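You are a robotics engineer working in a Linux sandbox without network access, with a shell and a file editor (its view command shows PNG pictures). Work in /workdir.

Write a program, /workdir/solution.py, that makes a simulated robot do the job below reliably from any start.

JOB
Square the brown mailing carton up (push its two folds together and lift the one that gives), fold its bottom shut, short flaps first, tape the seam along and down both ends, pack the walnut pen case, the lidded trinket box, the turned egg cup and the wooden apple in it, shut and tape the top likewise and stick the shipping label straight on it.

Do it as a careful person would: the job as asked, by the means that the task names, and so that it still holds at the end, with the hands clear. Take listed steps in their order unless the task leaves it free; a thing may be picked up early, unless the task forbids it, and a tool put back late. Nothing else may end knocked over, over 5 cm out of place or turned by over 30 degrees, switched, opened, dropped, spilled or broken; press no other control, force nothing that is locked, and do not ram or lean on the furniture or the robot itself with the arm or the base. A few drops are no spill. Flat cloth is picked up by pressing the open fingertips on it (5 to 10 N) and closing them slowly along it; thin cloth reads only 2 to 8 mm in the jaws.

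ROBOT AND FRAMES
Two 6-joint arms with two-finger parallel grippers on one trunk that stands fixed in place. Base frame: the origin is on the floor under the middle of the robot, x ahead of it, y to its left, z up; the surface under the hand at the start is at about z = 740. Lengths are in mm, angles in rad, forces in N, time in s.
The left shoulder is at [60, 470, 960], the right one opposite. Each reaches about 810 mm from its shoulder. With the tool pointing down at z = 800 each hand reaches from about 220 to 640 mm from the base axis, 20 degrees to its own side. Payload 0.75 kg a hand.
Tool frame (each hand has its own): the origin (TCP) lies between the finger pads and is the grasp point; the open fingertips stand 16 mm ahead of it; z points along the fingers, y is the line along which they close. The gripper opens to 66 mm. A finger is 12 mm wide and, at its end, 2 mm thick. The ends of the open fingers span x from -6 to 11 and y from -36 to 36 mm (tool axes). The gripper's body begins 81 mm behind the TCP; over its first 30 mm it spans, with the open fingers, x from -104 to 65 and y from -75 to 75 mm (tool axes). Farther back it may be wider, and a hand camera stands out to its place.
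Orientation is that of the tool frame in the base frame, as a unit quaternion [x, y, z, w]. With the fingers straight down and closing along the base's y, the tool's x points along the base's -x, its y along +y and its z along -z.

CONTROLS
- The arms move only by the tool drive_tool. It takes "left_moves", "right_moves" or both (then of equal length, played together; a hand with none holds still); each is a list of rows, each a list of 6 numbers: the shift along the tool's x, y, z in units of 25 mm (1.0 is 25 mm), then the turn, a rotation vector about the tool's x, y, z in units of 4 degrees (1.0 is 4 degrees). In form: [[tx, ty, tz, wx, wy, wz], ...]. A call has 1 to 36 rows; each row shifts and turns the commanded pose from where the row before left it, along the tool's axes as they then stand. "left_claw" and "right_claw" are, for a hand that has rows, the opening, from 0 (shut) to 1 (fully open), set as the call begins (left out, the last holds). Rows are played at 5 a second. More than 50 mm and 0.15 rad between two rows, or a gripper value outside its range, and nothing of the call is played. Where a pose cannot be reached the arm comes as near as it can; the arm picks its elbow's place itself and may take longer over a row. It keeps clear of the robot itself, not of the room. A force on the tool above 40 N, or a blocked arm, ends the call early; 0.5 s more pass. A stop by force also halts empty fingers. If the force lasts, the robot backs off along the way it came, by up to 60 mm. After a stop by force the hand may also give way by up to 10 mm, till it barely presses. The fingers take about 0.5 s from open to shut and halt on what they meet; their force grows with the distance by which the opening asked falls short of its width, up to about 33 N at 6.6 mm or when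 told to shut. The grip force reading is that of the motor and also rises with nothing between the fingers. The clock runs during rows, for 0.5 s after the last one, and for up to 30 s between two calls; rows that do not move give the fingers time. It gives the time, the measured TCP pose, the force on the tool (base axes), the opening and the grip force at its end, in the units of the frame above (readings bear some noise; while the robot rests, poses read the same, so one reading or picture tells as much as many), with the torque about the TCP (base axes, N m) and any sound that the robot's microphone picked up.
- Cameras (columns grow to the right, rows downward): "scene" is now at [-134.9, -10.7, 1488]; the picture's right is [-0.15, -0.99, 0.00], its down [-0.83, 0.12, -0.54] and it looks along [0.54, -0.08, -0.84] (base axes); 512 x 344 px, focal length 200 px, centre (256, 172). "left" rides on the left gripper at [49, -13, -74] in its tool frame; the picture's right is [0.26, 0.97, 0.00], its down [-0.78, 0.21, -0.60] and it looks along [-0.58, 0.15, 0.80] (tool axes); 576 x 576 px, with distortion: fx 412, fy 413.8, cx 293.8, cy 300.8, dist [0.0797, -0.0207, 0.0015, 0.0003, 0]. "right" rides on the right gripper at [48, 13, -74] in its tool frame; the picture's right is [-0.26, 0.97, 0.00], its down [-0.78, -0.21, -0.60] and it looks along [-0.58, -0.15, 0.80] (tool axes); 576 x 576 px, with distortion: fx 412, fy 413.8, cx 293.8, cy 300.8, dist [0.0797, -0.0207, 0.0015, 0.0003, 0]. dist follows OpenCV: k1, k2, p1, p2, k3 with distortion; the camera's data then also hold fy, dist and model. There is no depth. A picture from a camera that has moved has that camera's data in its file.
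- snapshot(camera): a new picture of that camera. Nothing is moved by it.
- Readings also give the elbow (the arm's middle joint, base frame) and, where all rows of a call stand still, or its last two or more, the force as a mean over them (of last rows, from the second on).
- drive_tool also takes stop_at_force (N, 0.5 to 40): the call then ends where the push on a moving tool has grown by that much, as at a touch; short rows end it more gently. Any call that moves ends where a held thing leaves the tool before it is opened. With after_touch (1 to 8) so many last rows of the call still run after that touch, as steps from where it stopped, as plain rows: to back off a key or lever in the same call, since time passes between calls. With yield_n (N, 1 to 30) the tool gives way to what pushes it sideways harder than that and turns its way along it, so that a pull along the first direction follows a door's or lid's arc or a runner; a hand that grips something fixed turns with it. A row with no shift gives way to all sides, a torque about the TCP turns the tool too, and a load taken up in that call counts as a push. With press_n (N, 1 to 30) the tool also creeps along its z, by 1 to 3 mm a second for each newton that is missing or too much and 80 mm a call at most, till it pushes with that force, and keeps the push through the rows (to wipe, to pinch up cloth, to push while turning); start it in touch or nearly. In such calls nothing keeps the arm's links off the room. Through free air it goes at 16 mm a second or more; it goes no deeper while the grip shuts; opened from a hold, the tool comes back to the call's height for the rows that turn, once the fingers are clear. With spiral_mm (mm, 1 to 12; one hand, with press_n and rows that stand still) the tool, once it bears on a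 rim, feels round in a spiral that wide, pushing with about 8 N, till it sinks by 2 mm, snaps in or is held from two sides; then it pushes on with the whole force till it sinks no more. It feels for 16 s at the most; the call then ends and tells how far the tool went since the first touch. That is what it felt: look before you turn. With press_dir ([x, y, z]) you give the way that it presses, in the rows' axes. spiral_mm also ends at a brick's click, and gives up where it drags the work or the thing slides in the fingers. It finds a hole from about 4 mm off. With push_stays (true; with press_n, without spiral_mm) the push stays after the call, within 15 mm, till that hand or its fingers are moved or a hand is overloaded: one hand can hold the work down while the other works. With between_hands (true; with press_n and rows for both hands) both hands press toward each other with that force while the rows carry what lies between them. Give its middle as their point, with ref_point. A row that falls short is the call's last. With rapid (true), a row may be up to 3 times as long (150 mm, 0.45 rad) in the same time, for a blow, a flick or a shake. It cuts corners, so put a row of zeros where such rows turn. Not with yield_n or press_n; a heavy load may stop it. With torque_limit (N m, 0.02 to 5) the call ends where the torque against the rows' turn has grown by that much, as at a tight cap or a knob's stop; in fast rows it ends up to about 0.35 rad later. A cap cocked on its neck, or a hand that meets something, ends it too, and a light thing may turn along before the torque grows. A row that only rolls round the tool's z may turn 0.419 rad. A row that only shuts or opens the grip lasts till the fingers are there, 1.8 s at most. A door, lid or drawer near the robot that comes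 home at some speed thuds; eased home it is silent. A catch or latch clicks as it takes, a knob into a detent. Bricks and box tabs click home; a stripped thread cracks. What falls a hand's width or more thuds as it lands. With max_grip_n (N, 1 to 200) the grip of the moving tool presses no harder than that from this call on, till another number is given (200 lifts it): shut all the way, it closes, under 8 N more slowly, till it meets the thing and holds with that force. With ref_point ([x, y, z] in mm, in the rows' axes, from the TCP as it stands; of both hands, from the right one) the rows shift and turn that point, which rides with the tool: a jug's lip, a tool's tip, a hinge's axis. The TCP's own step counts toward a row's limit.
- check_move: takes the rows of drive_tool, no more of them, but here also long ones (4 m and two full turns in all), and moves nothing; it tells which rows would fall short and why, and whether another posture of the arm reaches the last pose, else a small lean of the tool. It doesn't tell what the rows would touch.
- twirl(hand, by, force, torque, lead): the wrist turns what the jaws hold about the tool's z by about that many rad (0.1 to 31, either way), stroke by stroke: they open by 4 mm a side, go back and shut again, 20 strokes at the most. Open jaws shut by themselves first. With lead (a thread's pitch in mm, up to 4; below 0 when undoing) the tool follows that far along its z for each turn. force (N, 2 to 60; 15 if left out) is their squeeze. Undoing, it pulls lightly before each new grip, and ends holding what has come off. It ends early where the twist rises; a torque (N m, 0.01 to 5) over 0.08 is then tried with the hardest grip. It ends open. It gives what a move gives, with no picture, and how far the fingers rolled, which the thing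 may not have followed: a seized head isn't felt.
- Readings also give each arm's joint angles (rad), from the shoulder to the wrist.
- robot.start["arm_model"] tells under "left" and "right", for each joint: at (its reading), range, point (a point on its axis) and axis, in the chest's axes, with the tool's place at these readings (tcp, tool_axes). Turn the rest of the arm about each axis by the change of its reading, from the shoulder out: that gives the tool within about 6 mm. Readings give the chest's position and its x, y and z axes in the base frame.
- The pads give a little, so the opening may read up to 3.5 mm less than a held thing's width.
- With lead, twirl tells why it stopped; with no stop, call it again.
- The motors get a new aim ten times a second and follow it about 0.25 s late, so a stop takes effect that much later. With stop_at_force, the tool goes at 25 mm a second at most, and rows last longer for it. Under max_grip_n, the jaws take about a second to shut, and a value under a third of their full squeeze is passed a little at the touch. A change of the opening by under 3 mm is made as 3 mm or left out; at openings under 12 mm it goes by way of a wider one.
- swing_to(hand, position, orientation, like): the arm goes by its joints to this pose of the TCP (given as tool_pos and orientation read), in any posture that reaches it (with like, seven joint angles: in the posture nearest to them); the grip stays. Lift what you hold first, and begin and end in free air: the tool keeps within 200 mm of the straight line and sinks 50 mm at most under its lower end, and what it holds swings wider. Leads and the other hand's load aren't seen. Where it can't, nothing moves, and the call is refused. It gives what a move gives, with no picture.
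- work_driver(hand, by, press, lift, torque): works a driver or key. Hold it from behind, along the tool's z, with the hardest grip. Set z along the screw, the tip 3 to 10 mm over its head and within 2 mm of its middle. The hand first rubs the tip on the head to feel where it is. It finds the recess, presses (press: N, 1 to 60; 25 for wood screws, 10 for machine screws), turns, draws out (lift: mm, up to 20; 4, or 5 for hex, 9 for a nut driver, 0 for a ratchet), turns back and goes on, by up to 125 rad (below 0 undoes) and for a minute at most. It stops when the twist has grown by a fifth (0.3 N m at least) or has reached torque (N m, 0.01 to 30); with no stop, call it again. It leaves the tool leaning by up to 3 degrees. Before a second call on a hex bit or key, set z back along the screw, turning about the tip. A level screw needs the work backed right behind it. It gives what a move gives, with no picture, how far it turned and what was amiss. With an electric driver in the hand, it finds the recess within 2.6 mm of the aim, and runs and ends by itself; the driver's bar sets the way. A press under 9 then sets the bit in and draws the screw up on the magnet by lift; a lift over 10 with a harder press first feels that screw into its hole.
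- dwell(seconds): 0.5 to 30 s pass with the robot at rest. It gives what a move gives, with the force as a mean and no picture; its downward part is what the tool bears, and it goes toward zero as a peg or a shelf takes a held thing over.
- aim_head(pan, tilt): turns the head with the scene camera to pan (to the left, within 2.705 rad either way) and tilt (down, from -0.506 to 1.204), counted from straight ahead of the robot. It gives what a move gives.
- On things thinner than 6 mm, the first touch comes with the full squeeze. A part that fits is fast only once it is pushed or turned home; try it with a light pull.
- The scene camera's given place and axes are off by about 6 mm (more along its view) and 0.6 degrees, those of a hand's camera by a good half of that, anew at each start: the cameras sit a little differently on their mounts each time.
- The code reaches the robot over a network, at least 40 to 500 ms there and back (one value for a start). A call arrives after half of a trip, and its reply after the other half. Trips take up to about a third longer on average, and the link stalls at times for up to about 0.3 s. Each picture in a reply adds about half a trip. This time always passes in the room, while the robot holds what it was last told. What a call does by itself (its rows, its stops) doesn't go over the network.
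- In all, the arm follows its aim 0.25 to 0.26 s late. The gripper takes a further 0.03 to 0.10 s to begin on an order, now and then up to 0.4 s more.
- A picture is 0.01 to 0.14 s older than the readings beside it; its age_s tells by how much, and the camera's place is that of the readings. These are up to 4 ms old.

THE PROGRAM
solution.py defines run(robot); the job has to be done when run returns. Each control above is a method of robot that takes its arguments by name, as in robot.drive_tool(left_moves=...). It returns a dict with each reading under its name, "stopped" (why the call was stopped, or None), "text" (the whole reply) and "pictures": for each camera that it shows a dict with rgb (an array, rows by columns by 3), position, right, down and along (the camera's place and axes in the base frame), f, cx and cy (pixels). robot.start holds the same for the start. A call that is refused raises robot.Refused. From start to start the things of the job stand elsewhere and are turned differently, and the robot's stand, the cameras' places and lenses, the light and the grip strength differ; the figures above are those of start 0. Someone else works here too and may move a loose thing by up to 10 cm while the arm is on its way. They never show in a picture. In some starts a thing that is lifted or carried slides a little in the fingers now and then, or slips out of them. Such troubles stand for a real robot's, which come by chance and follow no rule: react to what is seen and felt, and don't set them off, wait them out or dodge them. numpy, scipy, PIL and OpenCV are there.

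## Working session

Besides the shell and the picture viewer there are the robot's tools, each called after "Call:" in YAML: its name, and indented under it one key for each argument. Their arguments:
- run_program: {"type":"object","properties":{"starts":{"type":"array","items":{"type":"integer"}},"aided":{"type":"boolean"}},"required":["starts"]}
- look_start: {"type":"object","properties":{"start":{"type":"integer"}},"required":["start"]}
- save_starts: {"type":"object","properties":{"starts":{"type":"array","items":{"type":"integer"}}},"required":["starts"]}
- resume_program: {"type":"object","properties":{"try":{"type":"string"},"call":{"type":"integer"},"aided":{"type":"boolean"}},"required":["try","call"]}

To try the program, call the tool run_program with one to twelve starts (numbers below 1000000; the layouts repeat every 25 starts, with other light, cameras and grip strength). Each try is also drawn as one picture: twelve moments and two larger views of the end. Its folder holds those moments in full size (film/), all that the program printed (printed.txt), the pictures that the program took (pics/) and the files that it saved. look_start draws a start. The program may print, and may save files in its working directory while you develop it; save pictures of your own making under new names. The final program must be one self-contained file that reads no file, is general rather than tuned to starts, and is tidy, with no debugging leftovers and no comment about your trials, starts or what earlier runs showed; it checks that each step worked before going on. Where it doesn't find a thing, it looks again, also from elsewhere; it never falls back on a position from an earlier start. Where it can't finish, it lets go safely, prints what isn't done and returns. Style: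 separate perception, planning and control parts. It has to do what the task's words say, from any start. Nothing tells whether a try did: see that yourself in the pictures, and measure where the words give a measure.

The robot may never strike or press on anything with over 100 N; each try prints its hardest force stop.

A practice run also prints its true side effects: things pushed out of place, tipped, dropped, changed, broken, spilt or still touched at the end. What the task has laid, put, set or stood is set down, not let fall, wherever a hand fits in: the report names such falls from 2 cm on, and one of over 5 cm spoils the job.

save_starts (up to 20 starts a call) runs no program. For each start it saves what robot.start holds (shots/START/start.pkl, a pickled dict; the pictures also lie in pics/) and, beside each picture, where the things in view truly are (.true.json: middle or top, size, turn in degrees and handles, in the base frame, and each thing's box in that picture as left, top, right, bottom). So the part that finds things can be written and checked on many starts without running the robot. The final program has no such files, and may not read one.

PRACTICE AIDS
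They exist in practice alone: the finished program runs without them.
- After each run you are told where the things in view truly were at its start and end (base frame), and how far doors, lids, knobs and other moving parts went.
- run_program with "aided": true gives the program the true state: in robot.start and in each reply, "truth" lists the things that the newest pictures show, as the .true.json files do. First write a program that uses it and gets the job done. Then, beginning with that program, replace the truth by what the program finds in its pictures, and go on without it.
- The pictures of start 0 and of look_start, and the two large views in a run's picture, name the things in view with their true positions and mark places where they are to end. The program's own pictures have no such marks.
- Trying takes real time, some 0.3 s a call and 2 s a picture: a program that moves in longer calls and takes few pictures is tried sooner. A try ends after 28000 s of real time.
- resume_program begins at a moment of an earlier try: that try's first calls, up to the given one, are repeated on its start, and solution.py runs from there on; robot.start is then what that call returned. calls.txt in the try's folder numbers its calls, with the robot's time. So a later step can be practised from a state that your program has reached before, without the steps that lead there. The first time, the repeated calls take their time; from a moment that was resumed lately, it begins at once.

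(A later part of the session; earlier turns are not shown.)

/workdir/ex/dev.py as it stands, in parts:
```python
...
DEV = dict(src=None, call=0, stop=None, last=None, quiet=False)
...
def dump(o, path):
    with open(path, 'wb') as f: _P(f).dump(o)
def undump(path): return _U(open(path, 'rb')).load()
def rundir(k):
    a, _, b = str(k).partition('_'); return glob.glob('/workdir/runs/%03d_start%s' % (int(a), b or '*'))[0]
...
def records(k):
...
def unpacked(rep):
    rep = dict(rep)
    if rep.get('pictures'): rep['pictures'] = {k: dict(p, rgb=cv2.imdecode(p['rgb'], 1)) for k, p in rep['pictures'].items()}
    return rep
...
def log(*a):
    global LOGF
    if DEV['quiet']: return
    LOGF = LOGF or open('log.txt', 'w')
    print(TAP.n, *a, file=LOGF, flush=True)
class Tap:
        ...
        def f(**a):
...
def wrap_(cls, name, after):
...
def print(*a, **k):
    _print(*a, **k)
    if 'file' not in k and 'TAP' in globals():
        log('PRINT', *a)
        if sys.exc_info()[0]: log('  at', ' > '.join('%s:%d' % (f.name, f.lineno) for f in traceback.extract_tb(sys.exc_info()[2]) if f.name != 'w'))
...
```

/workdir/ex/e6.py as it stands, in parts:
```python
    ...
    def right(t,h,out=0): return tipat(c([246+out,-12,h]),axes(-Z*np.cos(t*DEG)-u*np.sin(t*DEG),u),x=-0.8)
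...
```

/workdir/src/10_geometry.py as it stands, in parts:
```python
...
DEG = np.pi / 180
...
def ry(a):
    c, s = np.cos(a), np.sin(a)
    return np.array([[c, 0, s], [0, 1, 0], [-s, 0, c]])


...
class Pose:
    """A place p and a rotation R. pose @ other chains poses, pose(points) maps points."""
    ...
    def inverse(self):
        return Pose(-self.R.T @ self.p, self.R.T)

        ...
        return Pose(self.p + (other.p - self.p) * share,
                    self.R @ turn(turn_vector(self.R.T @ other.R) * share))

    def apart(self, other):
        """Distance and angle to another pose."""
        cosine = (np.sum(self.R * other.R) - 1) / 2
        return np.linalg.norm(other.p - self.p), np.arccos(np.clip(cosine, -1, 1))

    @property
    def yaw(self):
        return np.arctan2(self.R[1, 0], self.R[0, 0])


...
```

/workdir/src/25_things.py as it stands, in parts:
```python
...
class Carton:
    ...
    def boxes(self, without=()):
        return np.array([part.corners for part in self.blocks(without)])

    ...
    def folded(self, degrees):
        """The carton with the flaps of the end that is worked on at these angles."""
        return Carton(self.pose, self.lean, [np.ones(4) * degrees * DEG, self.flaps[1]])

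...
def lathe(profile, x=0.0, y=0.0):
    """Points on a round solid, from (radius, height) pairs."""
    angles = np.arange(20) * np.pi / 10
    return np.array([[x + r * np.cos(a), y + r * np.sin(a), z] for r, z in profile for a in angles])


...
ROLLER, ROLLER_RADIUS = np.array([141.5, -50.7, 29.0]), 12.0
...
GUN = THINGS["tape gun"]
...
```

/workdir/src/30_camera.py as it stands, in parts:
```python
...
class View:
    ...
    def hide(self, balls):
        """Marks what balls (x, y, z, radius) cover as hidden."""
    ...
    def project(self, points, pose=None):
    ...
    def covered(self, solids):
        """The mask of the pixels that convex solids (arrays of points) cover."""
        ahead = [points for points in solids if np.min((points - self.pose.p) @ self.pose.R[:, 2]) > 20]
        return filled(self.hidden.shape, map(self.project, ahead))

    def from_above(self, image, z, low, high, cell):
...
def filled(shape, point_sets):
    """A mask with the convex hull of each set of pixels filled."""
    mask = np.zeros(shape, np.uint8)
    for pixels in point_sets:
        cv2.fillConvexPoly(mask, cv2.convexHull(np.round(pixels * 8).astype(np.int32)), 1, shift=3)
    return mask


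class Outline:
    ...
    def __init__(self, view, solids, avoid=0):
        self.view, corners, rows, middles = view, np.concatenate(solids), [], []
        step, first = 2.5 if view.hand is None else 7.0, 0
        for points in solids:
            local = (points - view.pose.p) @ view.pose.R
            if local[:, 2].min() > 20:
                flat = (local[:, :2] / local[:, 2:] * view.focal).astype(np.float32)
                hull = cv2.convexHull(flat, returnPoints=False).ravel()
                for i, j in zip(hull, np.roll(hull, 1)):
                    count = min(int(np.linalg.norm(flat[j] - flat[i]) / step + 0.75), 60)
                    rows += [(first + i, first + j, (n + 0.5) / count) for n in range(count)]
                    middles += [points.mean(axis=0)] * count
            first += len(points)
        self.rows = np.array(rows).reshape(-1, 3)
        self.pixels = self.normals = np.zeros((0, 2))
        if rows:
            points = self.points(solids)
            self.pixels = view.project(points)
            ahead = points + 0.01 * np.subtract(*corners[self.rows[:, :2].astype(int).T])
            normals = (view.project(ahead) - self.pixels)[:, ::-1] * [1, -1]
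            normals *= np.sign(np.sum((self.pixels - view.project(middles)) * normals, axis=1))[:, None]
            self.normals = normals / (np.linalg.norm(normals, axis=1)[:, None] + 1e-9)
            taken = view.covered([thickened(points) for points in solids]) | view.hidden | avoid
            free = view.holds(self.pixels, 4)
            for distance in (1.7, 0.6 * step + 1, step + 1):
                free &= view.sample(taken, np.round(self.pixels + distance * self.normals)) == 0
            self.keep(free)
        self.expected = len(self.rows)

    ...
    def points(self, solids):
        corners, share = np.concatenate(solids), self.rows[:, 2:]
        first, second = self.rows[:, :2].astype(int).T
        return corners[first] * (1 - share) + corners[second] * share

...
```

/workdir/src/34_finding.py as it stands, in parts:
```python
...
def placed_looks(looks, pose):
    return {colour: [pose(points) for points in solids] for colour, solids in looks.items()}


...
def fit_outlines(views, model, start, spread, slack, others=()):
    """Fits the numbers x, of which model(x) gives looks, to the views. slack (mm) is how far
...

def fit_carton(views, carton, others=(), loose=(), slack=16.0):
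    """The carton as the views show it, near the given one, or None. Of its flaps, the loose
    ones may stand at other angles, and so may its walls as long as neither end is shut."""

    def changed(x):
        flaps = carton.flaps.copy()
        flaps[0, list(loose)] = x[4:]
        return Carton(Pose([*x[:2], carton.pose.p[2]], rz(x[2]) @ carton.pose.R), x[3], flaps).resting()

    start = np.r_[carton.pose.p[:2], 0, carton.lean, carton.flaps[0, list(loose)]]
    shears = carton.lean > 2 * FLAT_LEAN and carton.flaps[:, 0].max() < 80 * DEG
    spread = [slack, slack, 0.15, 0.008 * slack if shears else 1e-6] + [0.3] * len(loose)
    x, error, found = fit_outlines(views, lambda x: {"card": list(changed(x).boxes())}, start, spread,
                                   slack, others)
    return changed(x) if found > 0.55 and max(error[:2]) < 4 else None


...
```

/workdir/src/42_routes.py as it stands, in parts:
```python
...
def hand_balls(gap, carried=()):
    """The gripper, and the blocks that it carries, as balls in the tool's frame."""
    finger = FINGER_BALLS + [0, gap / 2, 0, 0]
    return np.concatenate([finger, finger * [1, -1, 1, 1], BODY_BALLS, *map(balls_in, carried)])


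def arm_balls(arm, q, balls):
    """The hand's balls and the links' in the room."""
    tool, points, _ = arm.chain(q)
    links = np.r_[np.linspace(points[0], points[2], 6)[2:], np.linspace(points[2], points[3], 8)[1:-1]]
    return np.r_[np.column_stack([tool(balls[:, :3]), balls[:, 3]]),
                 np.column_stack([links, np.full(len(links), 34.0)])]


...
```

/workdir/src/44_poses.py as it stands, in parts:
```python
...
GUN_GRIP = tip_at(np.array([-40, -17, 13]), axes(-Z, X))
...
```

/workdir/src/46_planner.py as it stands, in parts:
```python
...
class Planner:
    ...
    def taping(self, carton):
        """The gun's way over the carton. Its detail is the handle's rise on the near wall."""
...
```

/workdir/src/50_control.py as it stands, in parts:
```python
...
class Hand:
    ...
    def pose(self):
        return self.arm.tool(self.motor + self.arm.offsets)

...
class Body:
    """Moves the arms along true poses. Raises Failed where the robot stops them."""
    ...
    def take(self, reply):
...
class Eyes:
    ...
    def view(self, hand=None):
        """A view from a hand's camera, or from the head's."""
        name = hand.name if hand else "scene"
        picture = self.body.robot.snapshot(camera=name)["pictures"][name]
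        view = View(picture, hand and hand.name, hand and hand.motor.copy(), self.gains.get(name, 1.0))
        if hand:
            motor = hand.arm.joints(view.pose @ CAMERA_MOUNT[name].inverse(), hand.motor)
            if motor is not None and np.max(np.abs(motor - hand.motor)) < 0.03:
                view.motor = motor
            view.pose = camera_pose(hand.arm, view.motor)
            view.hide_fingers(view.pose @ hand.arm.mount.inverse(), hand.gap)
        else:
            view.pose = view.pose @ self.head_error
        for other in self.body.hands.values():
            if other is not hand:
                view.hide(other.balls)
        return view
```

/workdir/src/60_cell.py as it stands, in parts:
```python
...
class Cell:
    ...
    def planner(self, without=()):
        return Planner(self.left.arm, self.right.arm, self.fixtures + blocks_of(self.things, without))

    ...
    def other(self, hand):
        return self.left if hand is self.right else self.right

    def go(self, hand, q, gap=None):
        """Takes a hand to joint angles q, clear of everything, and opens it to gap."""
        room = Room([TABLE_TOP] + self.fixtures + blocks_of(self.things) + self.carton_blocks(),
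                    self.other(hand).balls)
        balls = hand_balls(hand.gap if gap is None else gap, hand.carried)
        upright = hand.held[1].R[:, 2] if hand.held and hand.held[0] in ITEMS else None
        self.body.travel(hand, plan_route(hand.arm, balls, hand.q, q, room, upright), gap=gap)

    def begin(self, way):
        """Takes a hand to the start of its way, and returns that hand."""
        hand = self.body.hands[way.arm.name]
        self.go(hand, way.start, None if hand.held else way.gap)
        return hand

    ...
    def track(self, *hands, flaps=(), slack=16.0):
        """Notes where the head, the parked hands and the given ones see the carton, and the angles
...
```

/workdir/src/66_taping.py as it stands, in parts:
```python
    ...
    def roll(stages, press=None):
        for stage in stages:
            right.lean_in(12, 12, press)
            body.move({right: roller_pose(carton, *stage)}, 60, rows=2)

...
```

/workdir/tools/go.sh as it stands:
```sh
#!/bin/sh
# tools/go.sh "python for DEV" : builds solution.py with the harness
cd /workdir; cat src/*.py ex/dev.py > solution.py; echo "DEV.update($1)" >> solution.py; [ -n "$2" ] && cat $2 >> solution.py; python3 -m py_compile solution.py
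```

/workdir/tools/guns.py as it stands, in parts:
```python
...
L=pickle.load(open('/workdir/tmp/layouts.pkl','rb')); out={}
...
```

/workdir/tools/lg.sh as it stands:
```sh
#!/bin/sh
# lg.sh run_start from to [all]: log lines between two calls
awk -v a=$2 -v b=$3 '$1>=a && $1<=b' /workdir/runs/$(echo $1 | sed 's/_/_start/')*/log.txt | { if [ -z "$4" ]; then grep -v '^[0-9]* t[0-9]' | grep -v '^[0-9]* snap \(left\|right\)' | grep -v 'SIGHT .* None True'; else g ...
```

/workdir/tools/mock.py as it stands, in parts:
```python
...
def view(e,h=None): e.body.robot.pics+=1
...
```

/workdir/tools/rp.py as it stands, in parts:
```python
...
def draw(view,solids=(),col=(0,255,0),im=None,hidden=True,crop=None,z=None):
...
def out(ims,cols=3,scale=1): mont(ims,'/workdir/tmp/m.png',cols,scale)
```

View /workdir/tmp/m.png

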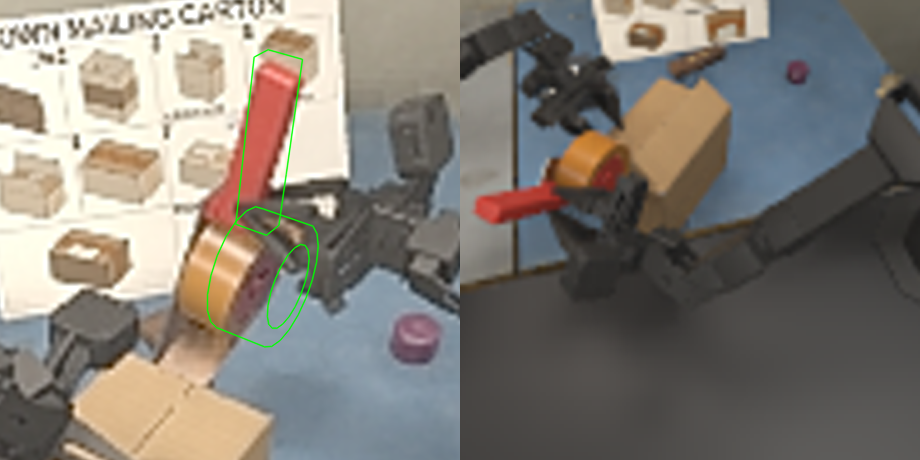

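```bash
cd /workdir && cat > ex/x1.py <<'E'
def peek(b):
    if b.right.held and TAP.n >= DEV['call']:
        JOB.cell.eyes.view(b.right); T = TAP.T['red tape gun']; inv = b.right.pose.inverse()
        log('GUN', inv(TAP.W(T['centre'])) - GUN_GRIP.inverse()([0, 0, 29]), inv(TAP.W(T['handles'][0])) - GUN_GRIP.inverse()([-93, -17, 29]), 'up', b.right.pose.R[2].round(2).tolist(), 'q', b.right.motor.round(2).tolist())
_fo = Body.follow
def follow(b, paths, *a, **k):
    if b.right.held and b.right in paths and len(paths) == 1:
        p = paths[b.right]
        for i in range(0, len(p), 7): _fo(b, {b.right: p[i:i + 7]}, *a, **k); peek(b)
    else: _fo(b, paths, *a, **k)
Body.follow = follow
wrap_(Body, 'swing', lambda r, t, b, *a: peek(b))
def run_tape(cell):
    cell.begin(cell.planner().taping(cell.carton)); cell.track(cell.right, cell.left); raise Ended
E
tools/go.sh "once=True,src='53_4',call=262" ex/x1.py
```

```text
(no output)
```

Call:
resume_program:
  try: "053_start4"
  call: 262
  aided: true

```text
start 4: the program ran to its end; ended at 535 s after 48 calls; force stops 0; side effects: order carton back bottom is still touched; order carton front bottom is still touched; tape gun is still touched; picture: runs/055_start4/film.png
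truly, at the start (base frame, mm): brown mailing carton middle [405.0, -150.0, 742.0], turned -90.0 degrees; walnut pen case middle [667.0, -227.0, 753.0], turned -71.0 degrees; brown mailing carton inside top [360.0, -150.0, 813.0], turned -90.0 degrees; lidded trinket box middle [514.0, 12.0, 761.0], turned -66.0 degrees; turned egg cup middle [420.0, 12.0, 761.0], turned 89.0 degrees; wooden apple middle [360.0, 170.0, 760.0], turned -154.0 degrees; shipping label middle [598.0, 80.0, 815.0], turned -90.0 degrees; brown mailing carton front bottom flap middle [319.0, -150.0, 742.0], turned to 0.0 degrees (shut 90.0, open 0.0); brown mailing carton back bottom flap middle [319.0, -290.0, 751.0], turned to 0.0 degrees (shut 90.0, open 0.0); brown mailing carton back wall middle [405.0, -290.0, 751.0], turned to 178.0 degrees (shut 90.0, open 0.0); brown mailing carton left bottom flap middle [323.0, -115.0, 748.0], turned to 0.0 degrees (shut 90.0, open 0.0); brown mailing carton left wall middle [405.0, -115.0, 748.0], turned to 2.0 degrees (shut 90.0, open 0.0); brown mailing carton front top flap middle [491.0, -150.0, 742.0], turned to 0.0 degrees (shut 90.0, open 0.0); brown mailing carton back top flap middle [491.0, -290.0, 751.0], turned to 0.0 degrees (shut 90.0, open 0.0); brown mailing carton left top flap middle [487.0, -115.0, 748.0], turned to 0.0 degrees (shut 90.0, open 0.0); red tape gun middle [434.0, -526.0, 769.0], turned 10.0 degrees
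truly, at the end (base frame, mm): brown mailing carton middle [290.0, -131.0, 861.0], turned -46.0 degrees; walnut pen case middle [667.0, -227.0, 753.0], turned -71.0 degrees; brown mailing carton inside top [342.0, -82.0, 906.0], turned -46.0 degrees; lidded trinket box middle [566.0, -443.0, 761.0], turned 174.0 degrees; turned egg cup middle [466.0, -625.0, 761.0], turned -46.0 degrees; wooden apple middle [292.0, -483.0, 760.0], turned -110.0 degrees; brown mailing carton left bottom flap middle [293.0, -30.0, 908.0], turned to 90.0 degrees (shut 90.0, open 0.0); red tape gun middle [488.0, -232.0, 984.0], turned 135.0 degrees; brown mailing carton left wall middle [268.0, -4.0, 861.0], turned to 89.9 degrees (shut 90.0, open 0.0); brown mailing carton front bottom flap middle [316.0, -106.0, 912.0], turned to 90.3 degrees (shut 90.0, open 0.0); brown mailing carton back bottom flap middle [368.0, -57.0, 912.0], turned to 90.3 degrees (shut 90.0, open 0.0); brown mailing carton back wall middle [394.0, -32.0, 861.0], turned to 90.1 degrees (shut 90.0, open 0.0); brown mailing carton right bottom flap middle [391.0, -133.0, 908.0], turned to 90.0 degrees (shut 90.0, open 0.0); brown mailing carton left top flap middle [268.0, -4.0, 779.0], turned to 0.0 degrees (shut 90.0, open 0.0); brown mailing carton front top flap middle [291.0, -131.0, 775.0], turned to 0.6 degrees (shut 90.0, open 0.0); brown mailing carton right wall middle [416.0, -159.0, 861.0], turned to 89.9 degrees (shut 90.0, open 0.0)
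truly, parts that move: brown mailing carton front bottom flap turns from 90 (shut) to 0 (open) degrees: 0 at the start, 0 to 90.3 on the way, 90.3 at the end; brown mailing carton back bottom flap turns from 90 (shut) to 0 (open) degrees: 0 at the start, 0 to 90.3 on the way, 90.3 at the end; brown mailing carton back wall turns from 90 (shut) to 0 (open) degrees: 178 at the start, 90.1 to 178 on the way, 90.1 at the end; brown mailing carton left bottom flap turns from 90 (shut) to 0 (open) degrees: 0 at the start, 0 to 90 on the way, 90 at the end; brown mailing carton left wall turns from 90 (shut) to 0 (open) degrees: 2 at the start, 2 to 89.9 on the way, 89.9 at the end; brown mailing carton front top flap turns from 90 (shut) to 0 (open) degrees: 0 at the start, 0 to 0.7 on the way, 0.6 at the end; brown mailing carton back top flap turns from 90 (shut) to 0 (open) degrees: 0 at the start, 0 to 0 on the way, 0 at the end; brown mailing carton left top flap turns from 90 (shut) to 0 (open) degrees: 0 at the start, 0 to 0 on the way, 0 at the end
ended at call 310
```

```bash
cd /workdir; tools/lg.sh 055_4 262 400 'GUN\|SIGHT\|claw'; grep -n 'swing' runs/044_start4/calls.txt | tail -2 | cut -c1-200
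```

```text
275 SIGHT tape gun None True [ 447.3 -523.3] 10 err [-0.1 0.9] -0.6 age 96 0.0s
279 SIGHT tape gun right True [ 445.4 -523.9] 11 err [-2. 0.3] 0.5 age 0 0.0s
291 t514 claw:1769<grip_on:1975 | r [ 406.2 -548.4 769.2] lag [-0.5 -0.7 -0.2] F [ 4 -1 0] push [0. 0. 0.] gap 21.7
293 GUN [ 1.2 0.8 -0.5] [ 0.1 -0. -1.5] up [-0.38, -0.0, -0.92] q [-0.14, 0.51, 1.65, -0.1, 1.41, 2.88]
295 GUN [ 0.4 -0.4 0.1] [-0.6 -0.9 -0.3] up [-0.5, -0.0, -0.87] q [-0.12, 0.53, 1.41, -0.13, 1.75, 2.88]
297 GUN [0.2 1.1 1.1] [-0.6 0.8 -0.7] up [-0.2, 0.08, -0.98] q [-0.03, 0.45, 1.57, -0.2, 1.25, 2.43]
299 GUN [-0.2 0.5 1.7] [-0.9 0.3 0.6] up [-0.13, 0.39, -0.91] q [0.07, 0.36, 1.75, -0.29, 0.71, 1.95]
301 GUN [-0.1 0.4 1. ] [-0.5 -0.1 -0.1] up [-0.34, 0.61, -0.71] q [0.16, 0.29, 1.9, -0.36, 0.24, 1.52]
303 GUN [2.3 1.5 1. ] [1.5 0.7 1. ] up [-0.63, 0.58, -0.52] q [0.22, 0.26, 2.03, -0.46, -0.15, 1.18]
305 GUN [-1.2 0.3 2. ] [-1. -0.5 -0.3] up [-0.93, 0.33, -0.15] q [0.31, 0.16, 2.2, -0.52, -0.66, 0.74]
307 GUN [-0.3 0.4 1.4] [-2. -0.6 -0.5] up [-0.98, 0.18, -0.02] q [0.34, 0.13, 2.25, -0.55, -0.83, 0.59]
210:210 376.2 s swing_to
```

```bash
cd /workdir; cat > tmp/t6.py <<'E'
import os; os.environ['OLD']='55_4'
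exec(open('/workdir/tools/rp.py').read())
exec(open('/workdir/ex/x1.py').read())
DEV['quiet']=True
HP={}
def _f(r,t,b,*a,**k): HP[TAP.n]=b.right.pose
wrap_(Body,'take',_f) if 0 else None
R=records('55_4')
what,JOB,T,W,_=undump(glob.glob(rundir('53_4')+'/ck_05_*')[0]) if 0 else (0,0,0,0,0)
TAP=Tap.__new__(Tap); TAP.n=0; TAP.T={}; TAP.W=Pose()
what,JOB,TAP.T,TAP.W,_=undump(glob.glob(rundir('53_4')+'/ck_05_*')[0]); cell=JOB.cell; b=cell.body
V={}
class Rob:
    def snapshot(s,camera): return unpacked(R[s.n][2])
b.robot=Rob()
for n in range(291,311):
    if R[n][0]!='snapshot': b.take(R[n][2])
    else:
        b.robot.n=n; c=R[n][1]['camera']; V[n]=(cell.eyes.view(b.hands.get(c)),b.right.pose)
dump(V,'/workdir/tmp/views_55_4.pkl'); ims=[]
for n in (295,309,310):
    v,h=V[n]; L=placed_looks(GUN.looks,h@GUN_GRIP.inverse()); ims.append(draw(v,L['red']+L['tape'],hidden=False))
out(ims,3,.6)
E
python3 tmp/t6.py
```

```text
(no output)
```

View /workdir/tmp/m.png

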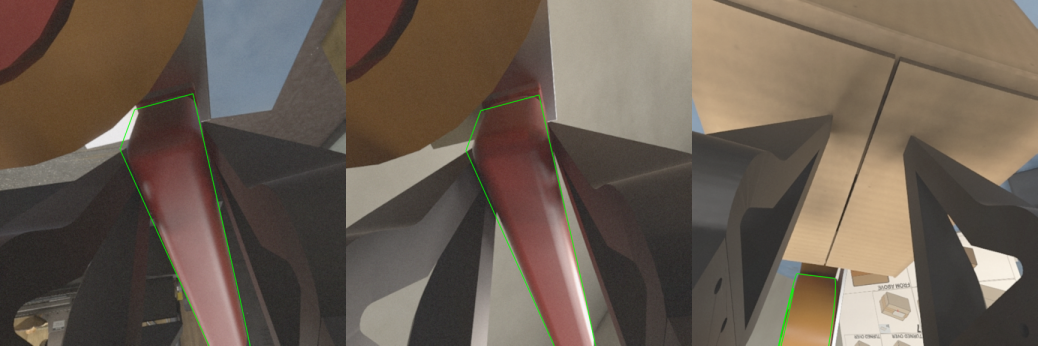

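```bash
cd /workdir && python3 - <<'E'
import sys; sys.path.append('tools'); from ed import sub
sub('25','angles = np.arange(20) * np.pi / 10','angles = np.arange(36) * np.pi / 18')
sub('30','''        ahead = [points for points in solids if np.min((points - self.pose.p) @ self.pose.R[:, 2]) > 20]
        return filled(self.hidden.shape, map(self.project, ahead))
''','''        ahead = [points[self.ahead(points)] for points in solids]
        return filled(self.hidden.shape, [self.project(points) for points in ahead if len(points)])

    def ahead(self, points):
        """The indices of a solid's points that lie before the camera; of a box, all or none."""
        indices = np.flatnonzero((points - self.pose.p) @ self.pose.R[:, 2] > 20)
        return indices[:len(indices) * (len(indices) >= 8)]
''')
sub('30','''            local = (points - view.pose.p) @ view.pose.R
            if local[:, 2].min() > 20:
                flat = (local[:, :2] / local[:, 2:] * view.focal).astype(np.float32)
                hull = cv2.convexHull(flat, returnPoints=False).ravel()
                for i, j in zip(hull, np.roll(hull, 1)):
                    count = min(int(np.linalg.norm(flat[j] - flat[i]) / step + 0.75), 60)
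                    rows += [(first + i, first + j, (n + 0.5) / count) for n in range(count)]
''','''            ahead = view.ahead(points)
            if len(ahead):
                local = (points[ahead] - view.pose.p) @ view.pose.R
                flat = (local[:, :2] / local[:, 2:] * view.focal).astype(np.float32)
                hull = cv2.convexHull(flat, returnPoints=False).ravel()
                lengths = np.linalg.norm(flat[hull] - flat[np.roll(hull, 1)], axis=1)
                counts = np.minimum(np.diff(np.round(np.r_[0, np.cumsum(lengths)] / step)), 60).astype(int)
                for i, j, count in zip(ahead[hull], ahead[np.roll(hull, 1)], counts):
                    rows += [(first + i, first + j, (n + 0.5) / count) for n in range(count)]
''')
sub('34','''def fit_carton(''','''def fit_held(views, looks, tool, held, others=()):
    """The pose on the tool of a thing that may have slid or turned between the fingers, or None."""

    def changed(x):
        return Pose([x[0], 0, x[1]], ry(x[2])) @ held

    fits = [fit_outlines(views, lambda x: placed_looks(looks, tool @ changed(x)), [0, slid, turned * DEG],
                         [12, 12, 0.25], 6, others) for slid, turned in ((0, 0), (8, -6), (16, -12), (8, -20), (8, 8))]
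    x, error, found = max(fits, key=lambda fit: fit[2])
    if 'TRY' in globals(): print([(f[0] / [1, 1, DEG], f[1] / [1, 1, DEG], round(f[2], 2)) for f in fits])
    return changed(x) if found > 0.4 and max(error[:2]) < 3 else None


def fit_carton(''')
sub('50','''    @property
    def balls(self):
        return arm_balls(self.arm, self.motor + self.arm.offsets, hand_balls(self.gap, self.carried))
''','''    def balls(self, carried=()):
        return arm_balls(self.arm, self.motor + self.arm.offsets, hand_balls(self.gap, carried))
''')
sub('50','view.hide(other.balls)','view.hide(other.balls())')
sub('60','''                    self.other(hand).balls)''','''                    self.other(hand).balls(self.other(hand).carried))''')
E
cat > tmp/t6.py <<'E'
exec(open('/workdir/tools/rp.py').read()); TRY=1
DEV['quiet']=True
TAP=Tap.__new__(Tap); TAP.n=0; TAP.T={}; TAP.W=Pose()
what,JOB,TAP.T,TAP.W,_=undump(glob.glob(rundir('53_4')+'/ck_05_*')[0]); cell=JOB.cell; b=cell.body
class Rob:
    def snapshot(s,camera): return unpacked(R[s.n][2])
b.robot=Rob()
def view(n):
    b.take(R[max(k for k in range(n) if R[k][0]!='snapshot')][2]); b.robot.n=n; return cell.eyes.view(b.hands.get(R[n][1]['camera']))
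for run_,ns in (('55_4',[308]),('55_4',[309]),('55_4',[295]),('55_4',[308,309,310]),('54_4',[296])):
    R=records(run_); V=[view(n) for n in ns]; t=time.process_time(); print(run_,ns)
    h=fit_held(V,GUN.looks,b.right.pose,GUN_GRIP.inverse(),list(cell.carton.folded(90).boxes())); print('  roller',h and h(ROLLER)-GUN_GRIP.inverse()(ROLLER),time.process_time()-t)
E
python3 tmp/t6.py | sed 's/array//g; s/np.float64//g; s/  */ /g'
```

```text
55_4 [308]
[(([ 1.9, 1.8, -1.7]), ([1.8, 1. , 0.8]), (0.7)), (([ 2. , 1.8, -1.8]), ([1.7, 1. , 0.8]), (0.67)), (([ 3.7, 9.7, -7.8]), ([2.4, 1.5, 1. ]), (0.43)), (([ 2.2, 9.1, -7.5]), ([2. , 1.4, 1. ]), (0.46)), (([ 2.7, 1.6, -1.7]), ([1.8, 1. , 0.8]), (0.71))]
 roller [2.6 0. 7. ] 0.08623398299999996
55_4 [309]
[(([1.7, 0.2, 2.1]), ([0.1, 0.2, 0.3]), (0.68)), (([1.8, 0.2, 2.3]), ([0.1, 0.2, 0.3]), (0.67)), (([ 0.2, 16.7, -13.2]), ([0.2, 1.2, 0.8]), (0.32)), (([ 1.5, 14.1, -15.1]), ([0.2, 0.9, 0.8]), (0.33)), (([1.7, 0.2, 2.1]), ([0.1, 0.2, 0.3]), (0.7))]
 roller [ 1.6 0. -6.5] 0.14182082499999993
55_4 [295]
[(([1.6, 0.6, 3.1]), ([0.2, 0.3, 0.4]), (0.46)), (([-2.1, -6.7, -7.2]), ([0.1, 0.3, 0.3]), (0.56)), (([ 0.1, 16.4, -17.5]), ([0.2, 0.9, 0.5]), (0.25)), (([ 0.9, 13.9, -18.2]), ([0.2, 1. , 0.5]), (0.21)), (([1.6, 0.7, 3.1]), ([0.2, 0.3, 0.4]), (0.47))]
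 roller [-3.6 0. 16.6] 0.14569577699999992
55_4 [308, 309, 310]
[(([ 0.3, 0.8, -0.2]), ([0.1, 0.3, 0.2]), (0.59)), (([ 1.5, 2.4, -0.6]), ([0.1, 0.3, 0.2]), (0.44)), (([ 0.5, 11.3, -8.9]), ([0.2, 1. , 0.8]), (0.24)), (([ 1.1, 12.7, -13. ]), ([0.2, 0.9, 0.8]), (0.2)), (([ 0.3, 1. , -0.1]), ([0.2, 0.3, 0.2]), (0.59))]
 roller [0.3 0. 1.2] 0.2866275010000001
54_4 [296]
[(([ 6.9, 16.1, -10.5]), ([1.4, 1. , 0.7]), (0.69)), (([ 6.9, 16.2, -10.5]), ([1.5, 1. , 0.7]), (0.65)), (([ 7.1, 16.3, -10.6]), ([1.4, 1. , 0.7]), (0.7)), (([ 6.9, 16.3, -10.6]), ([1.5, 1. , 0.7]), (0.67)), (([ 7. , 16.1, -10.3]), ([1.5, 1. , 0.7]), (0.64))]
 roller [ 3.9 0. 50.6] 0.0864104830000001
```

```bash
cd /workdir; wc -l src/*
```

```text
   117 src/10_geometry.py
   110 src/20_arm.py
   167 src/25_things.py
   209 src/30_camera.py
   116 src/32_calibration.py
   163 src/34_finding.py
    88 src/40_paths.py
   173 src/42_routes.py
   121 src/44_poses.py
   332 src/46_planner.py
   225 src/50_control.py
   165 src/60_cell.py
   175 src/62_handling.py
   236 src/64_carton.py
   112 src/66_taping.py
    80 src/70_job.py
  2589 total
```

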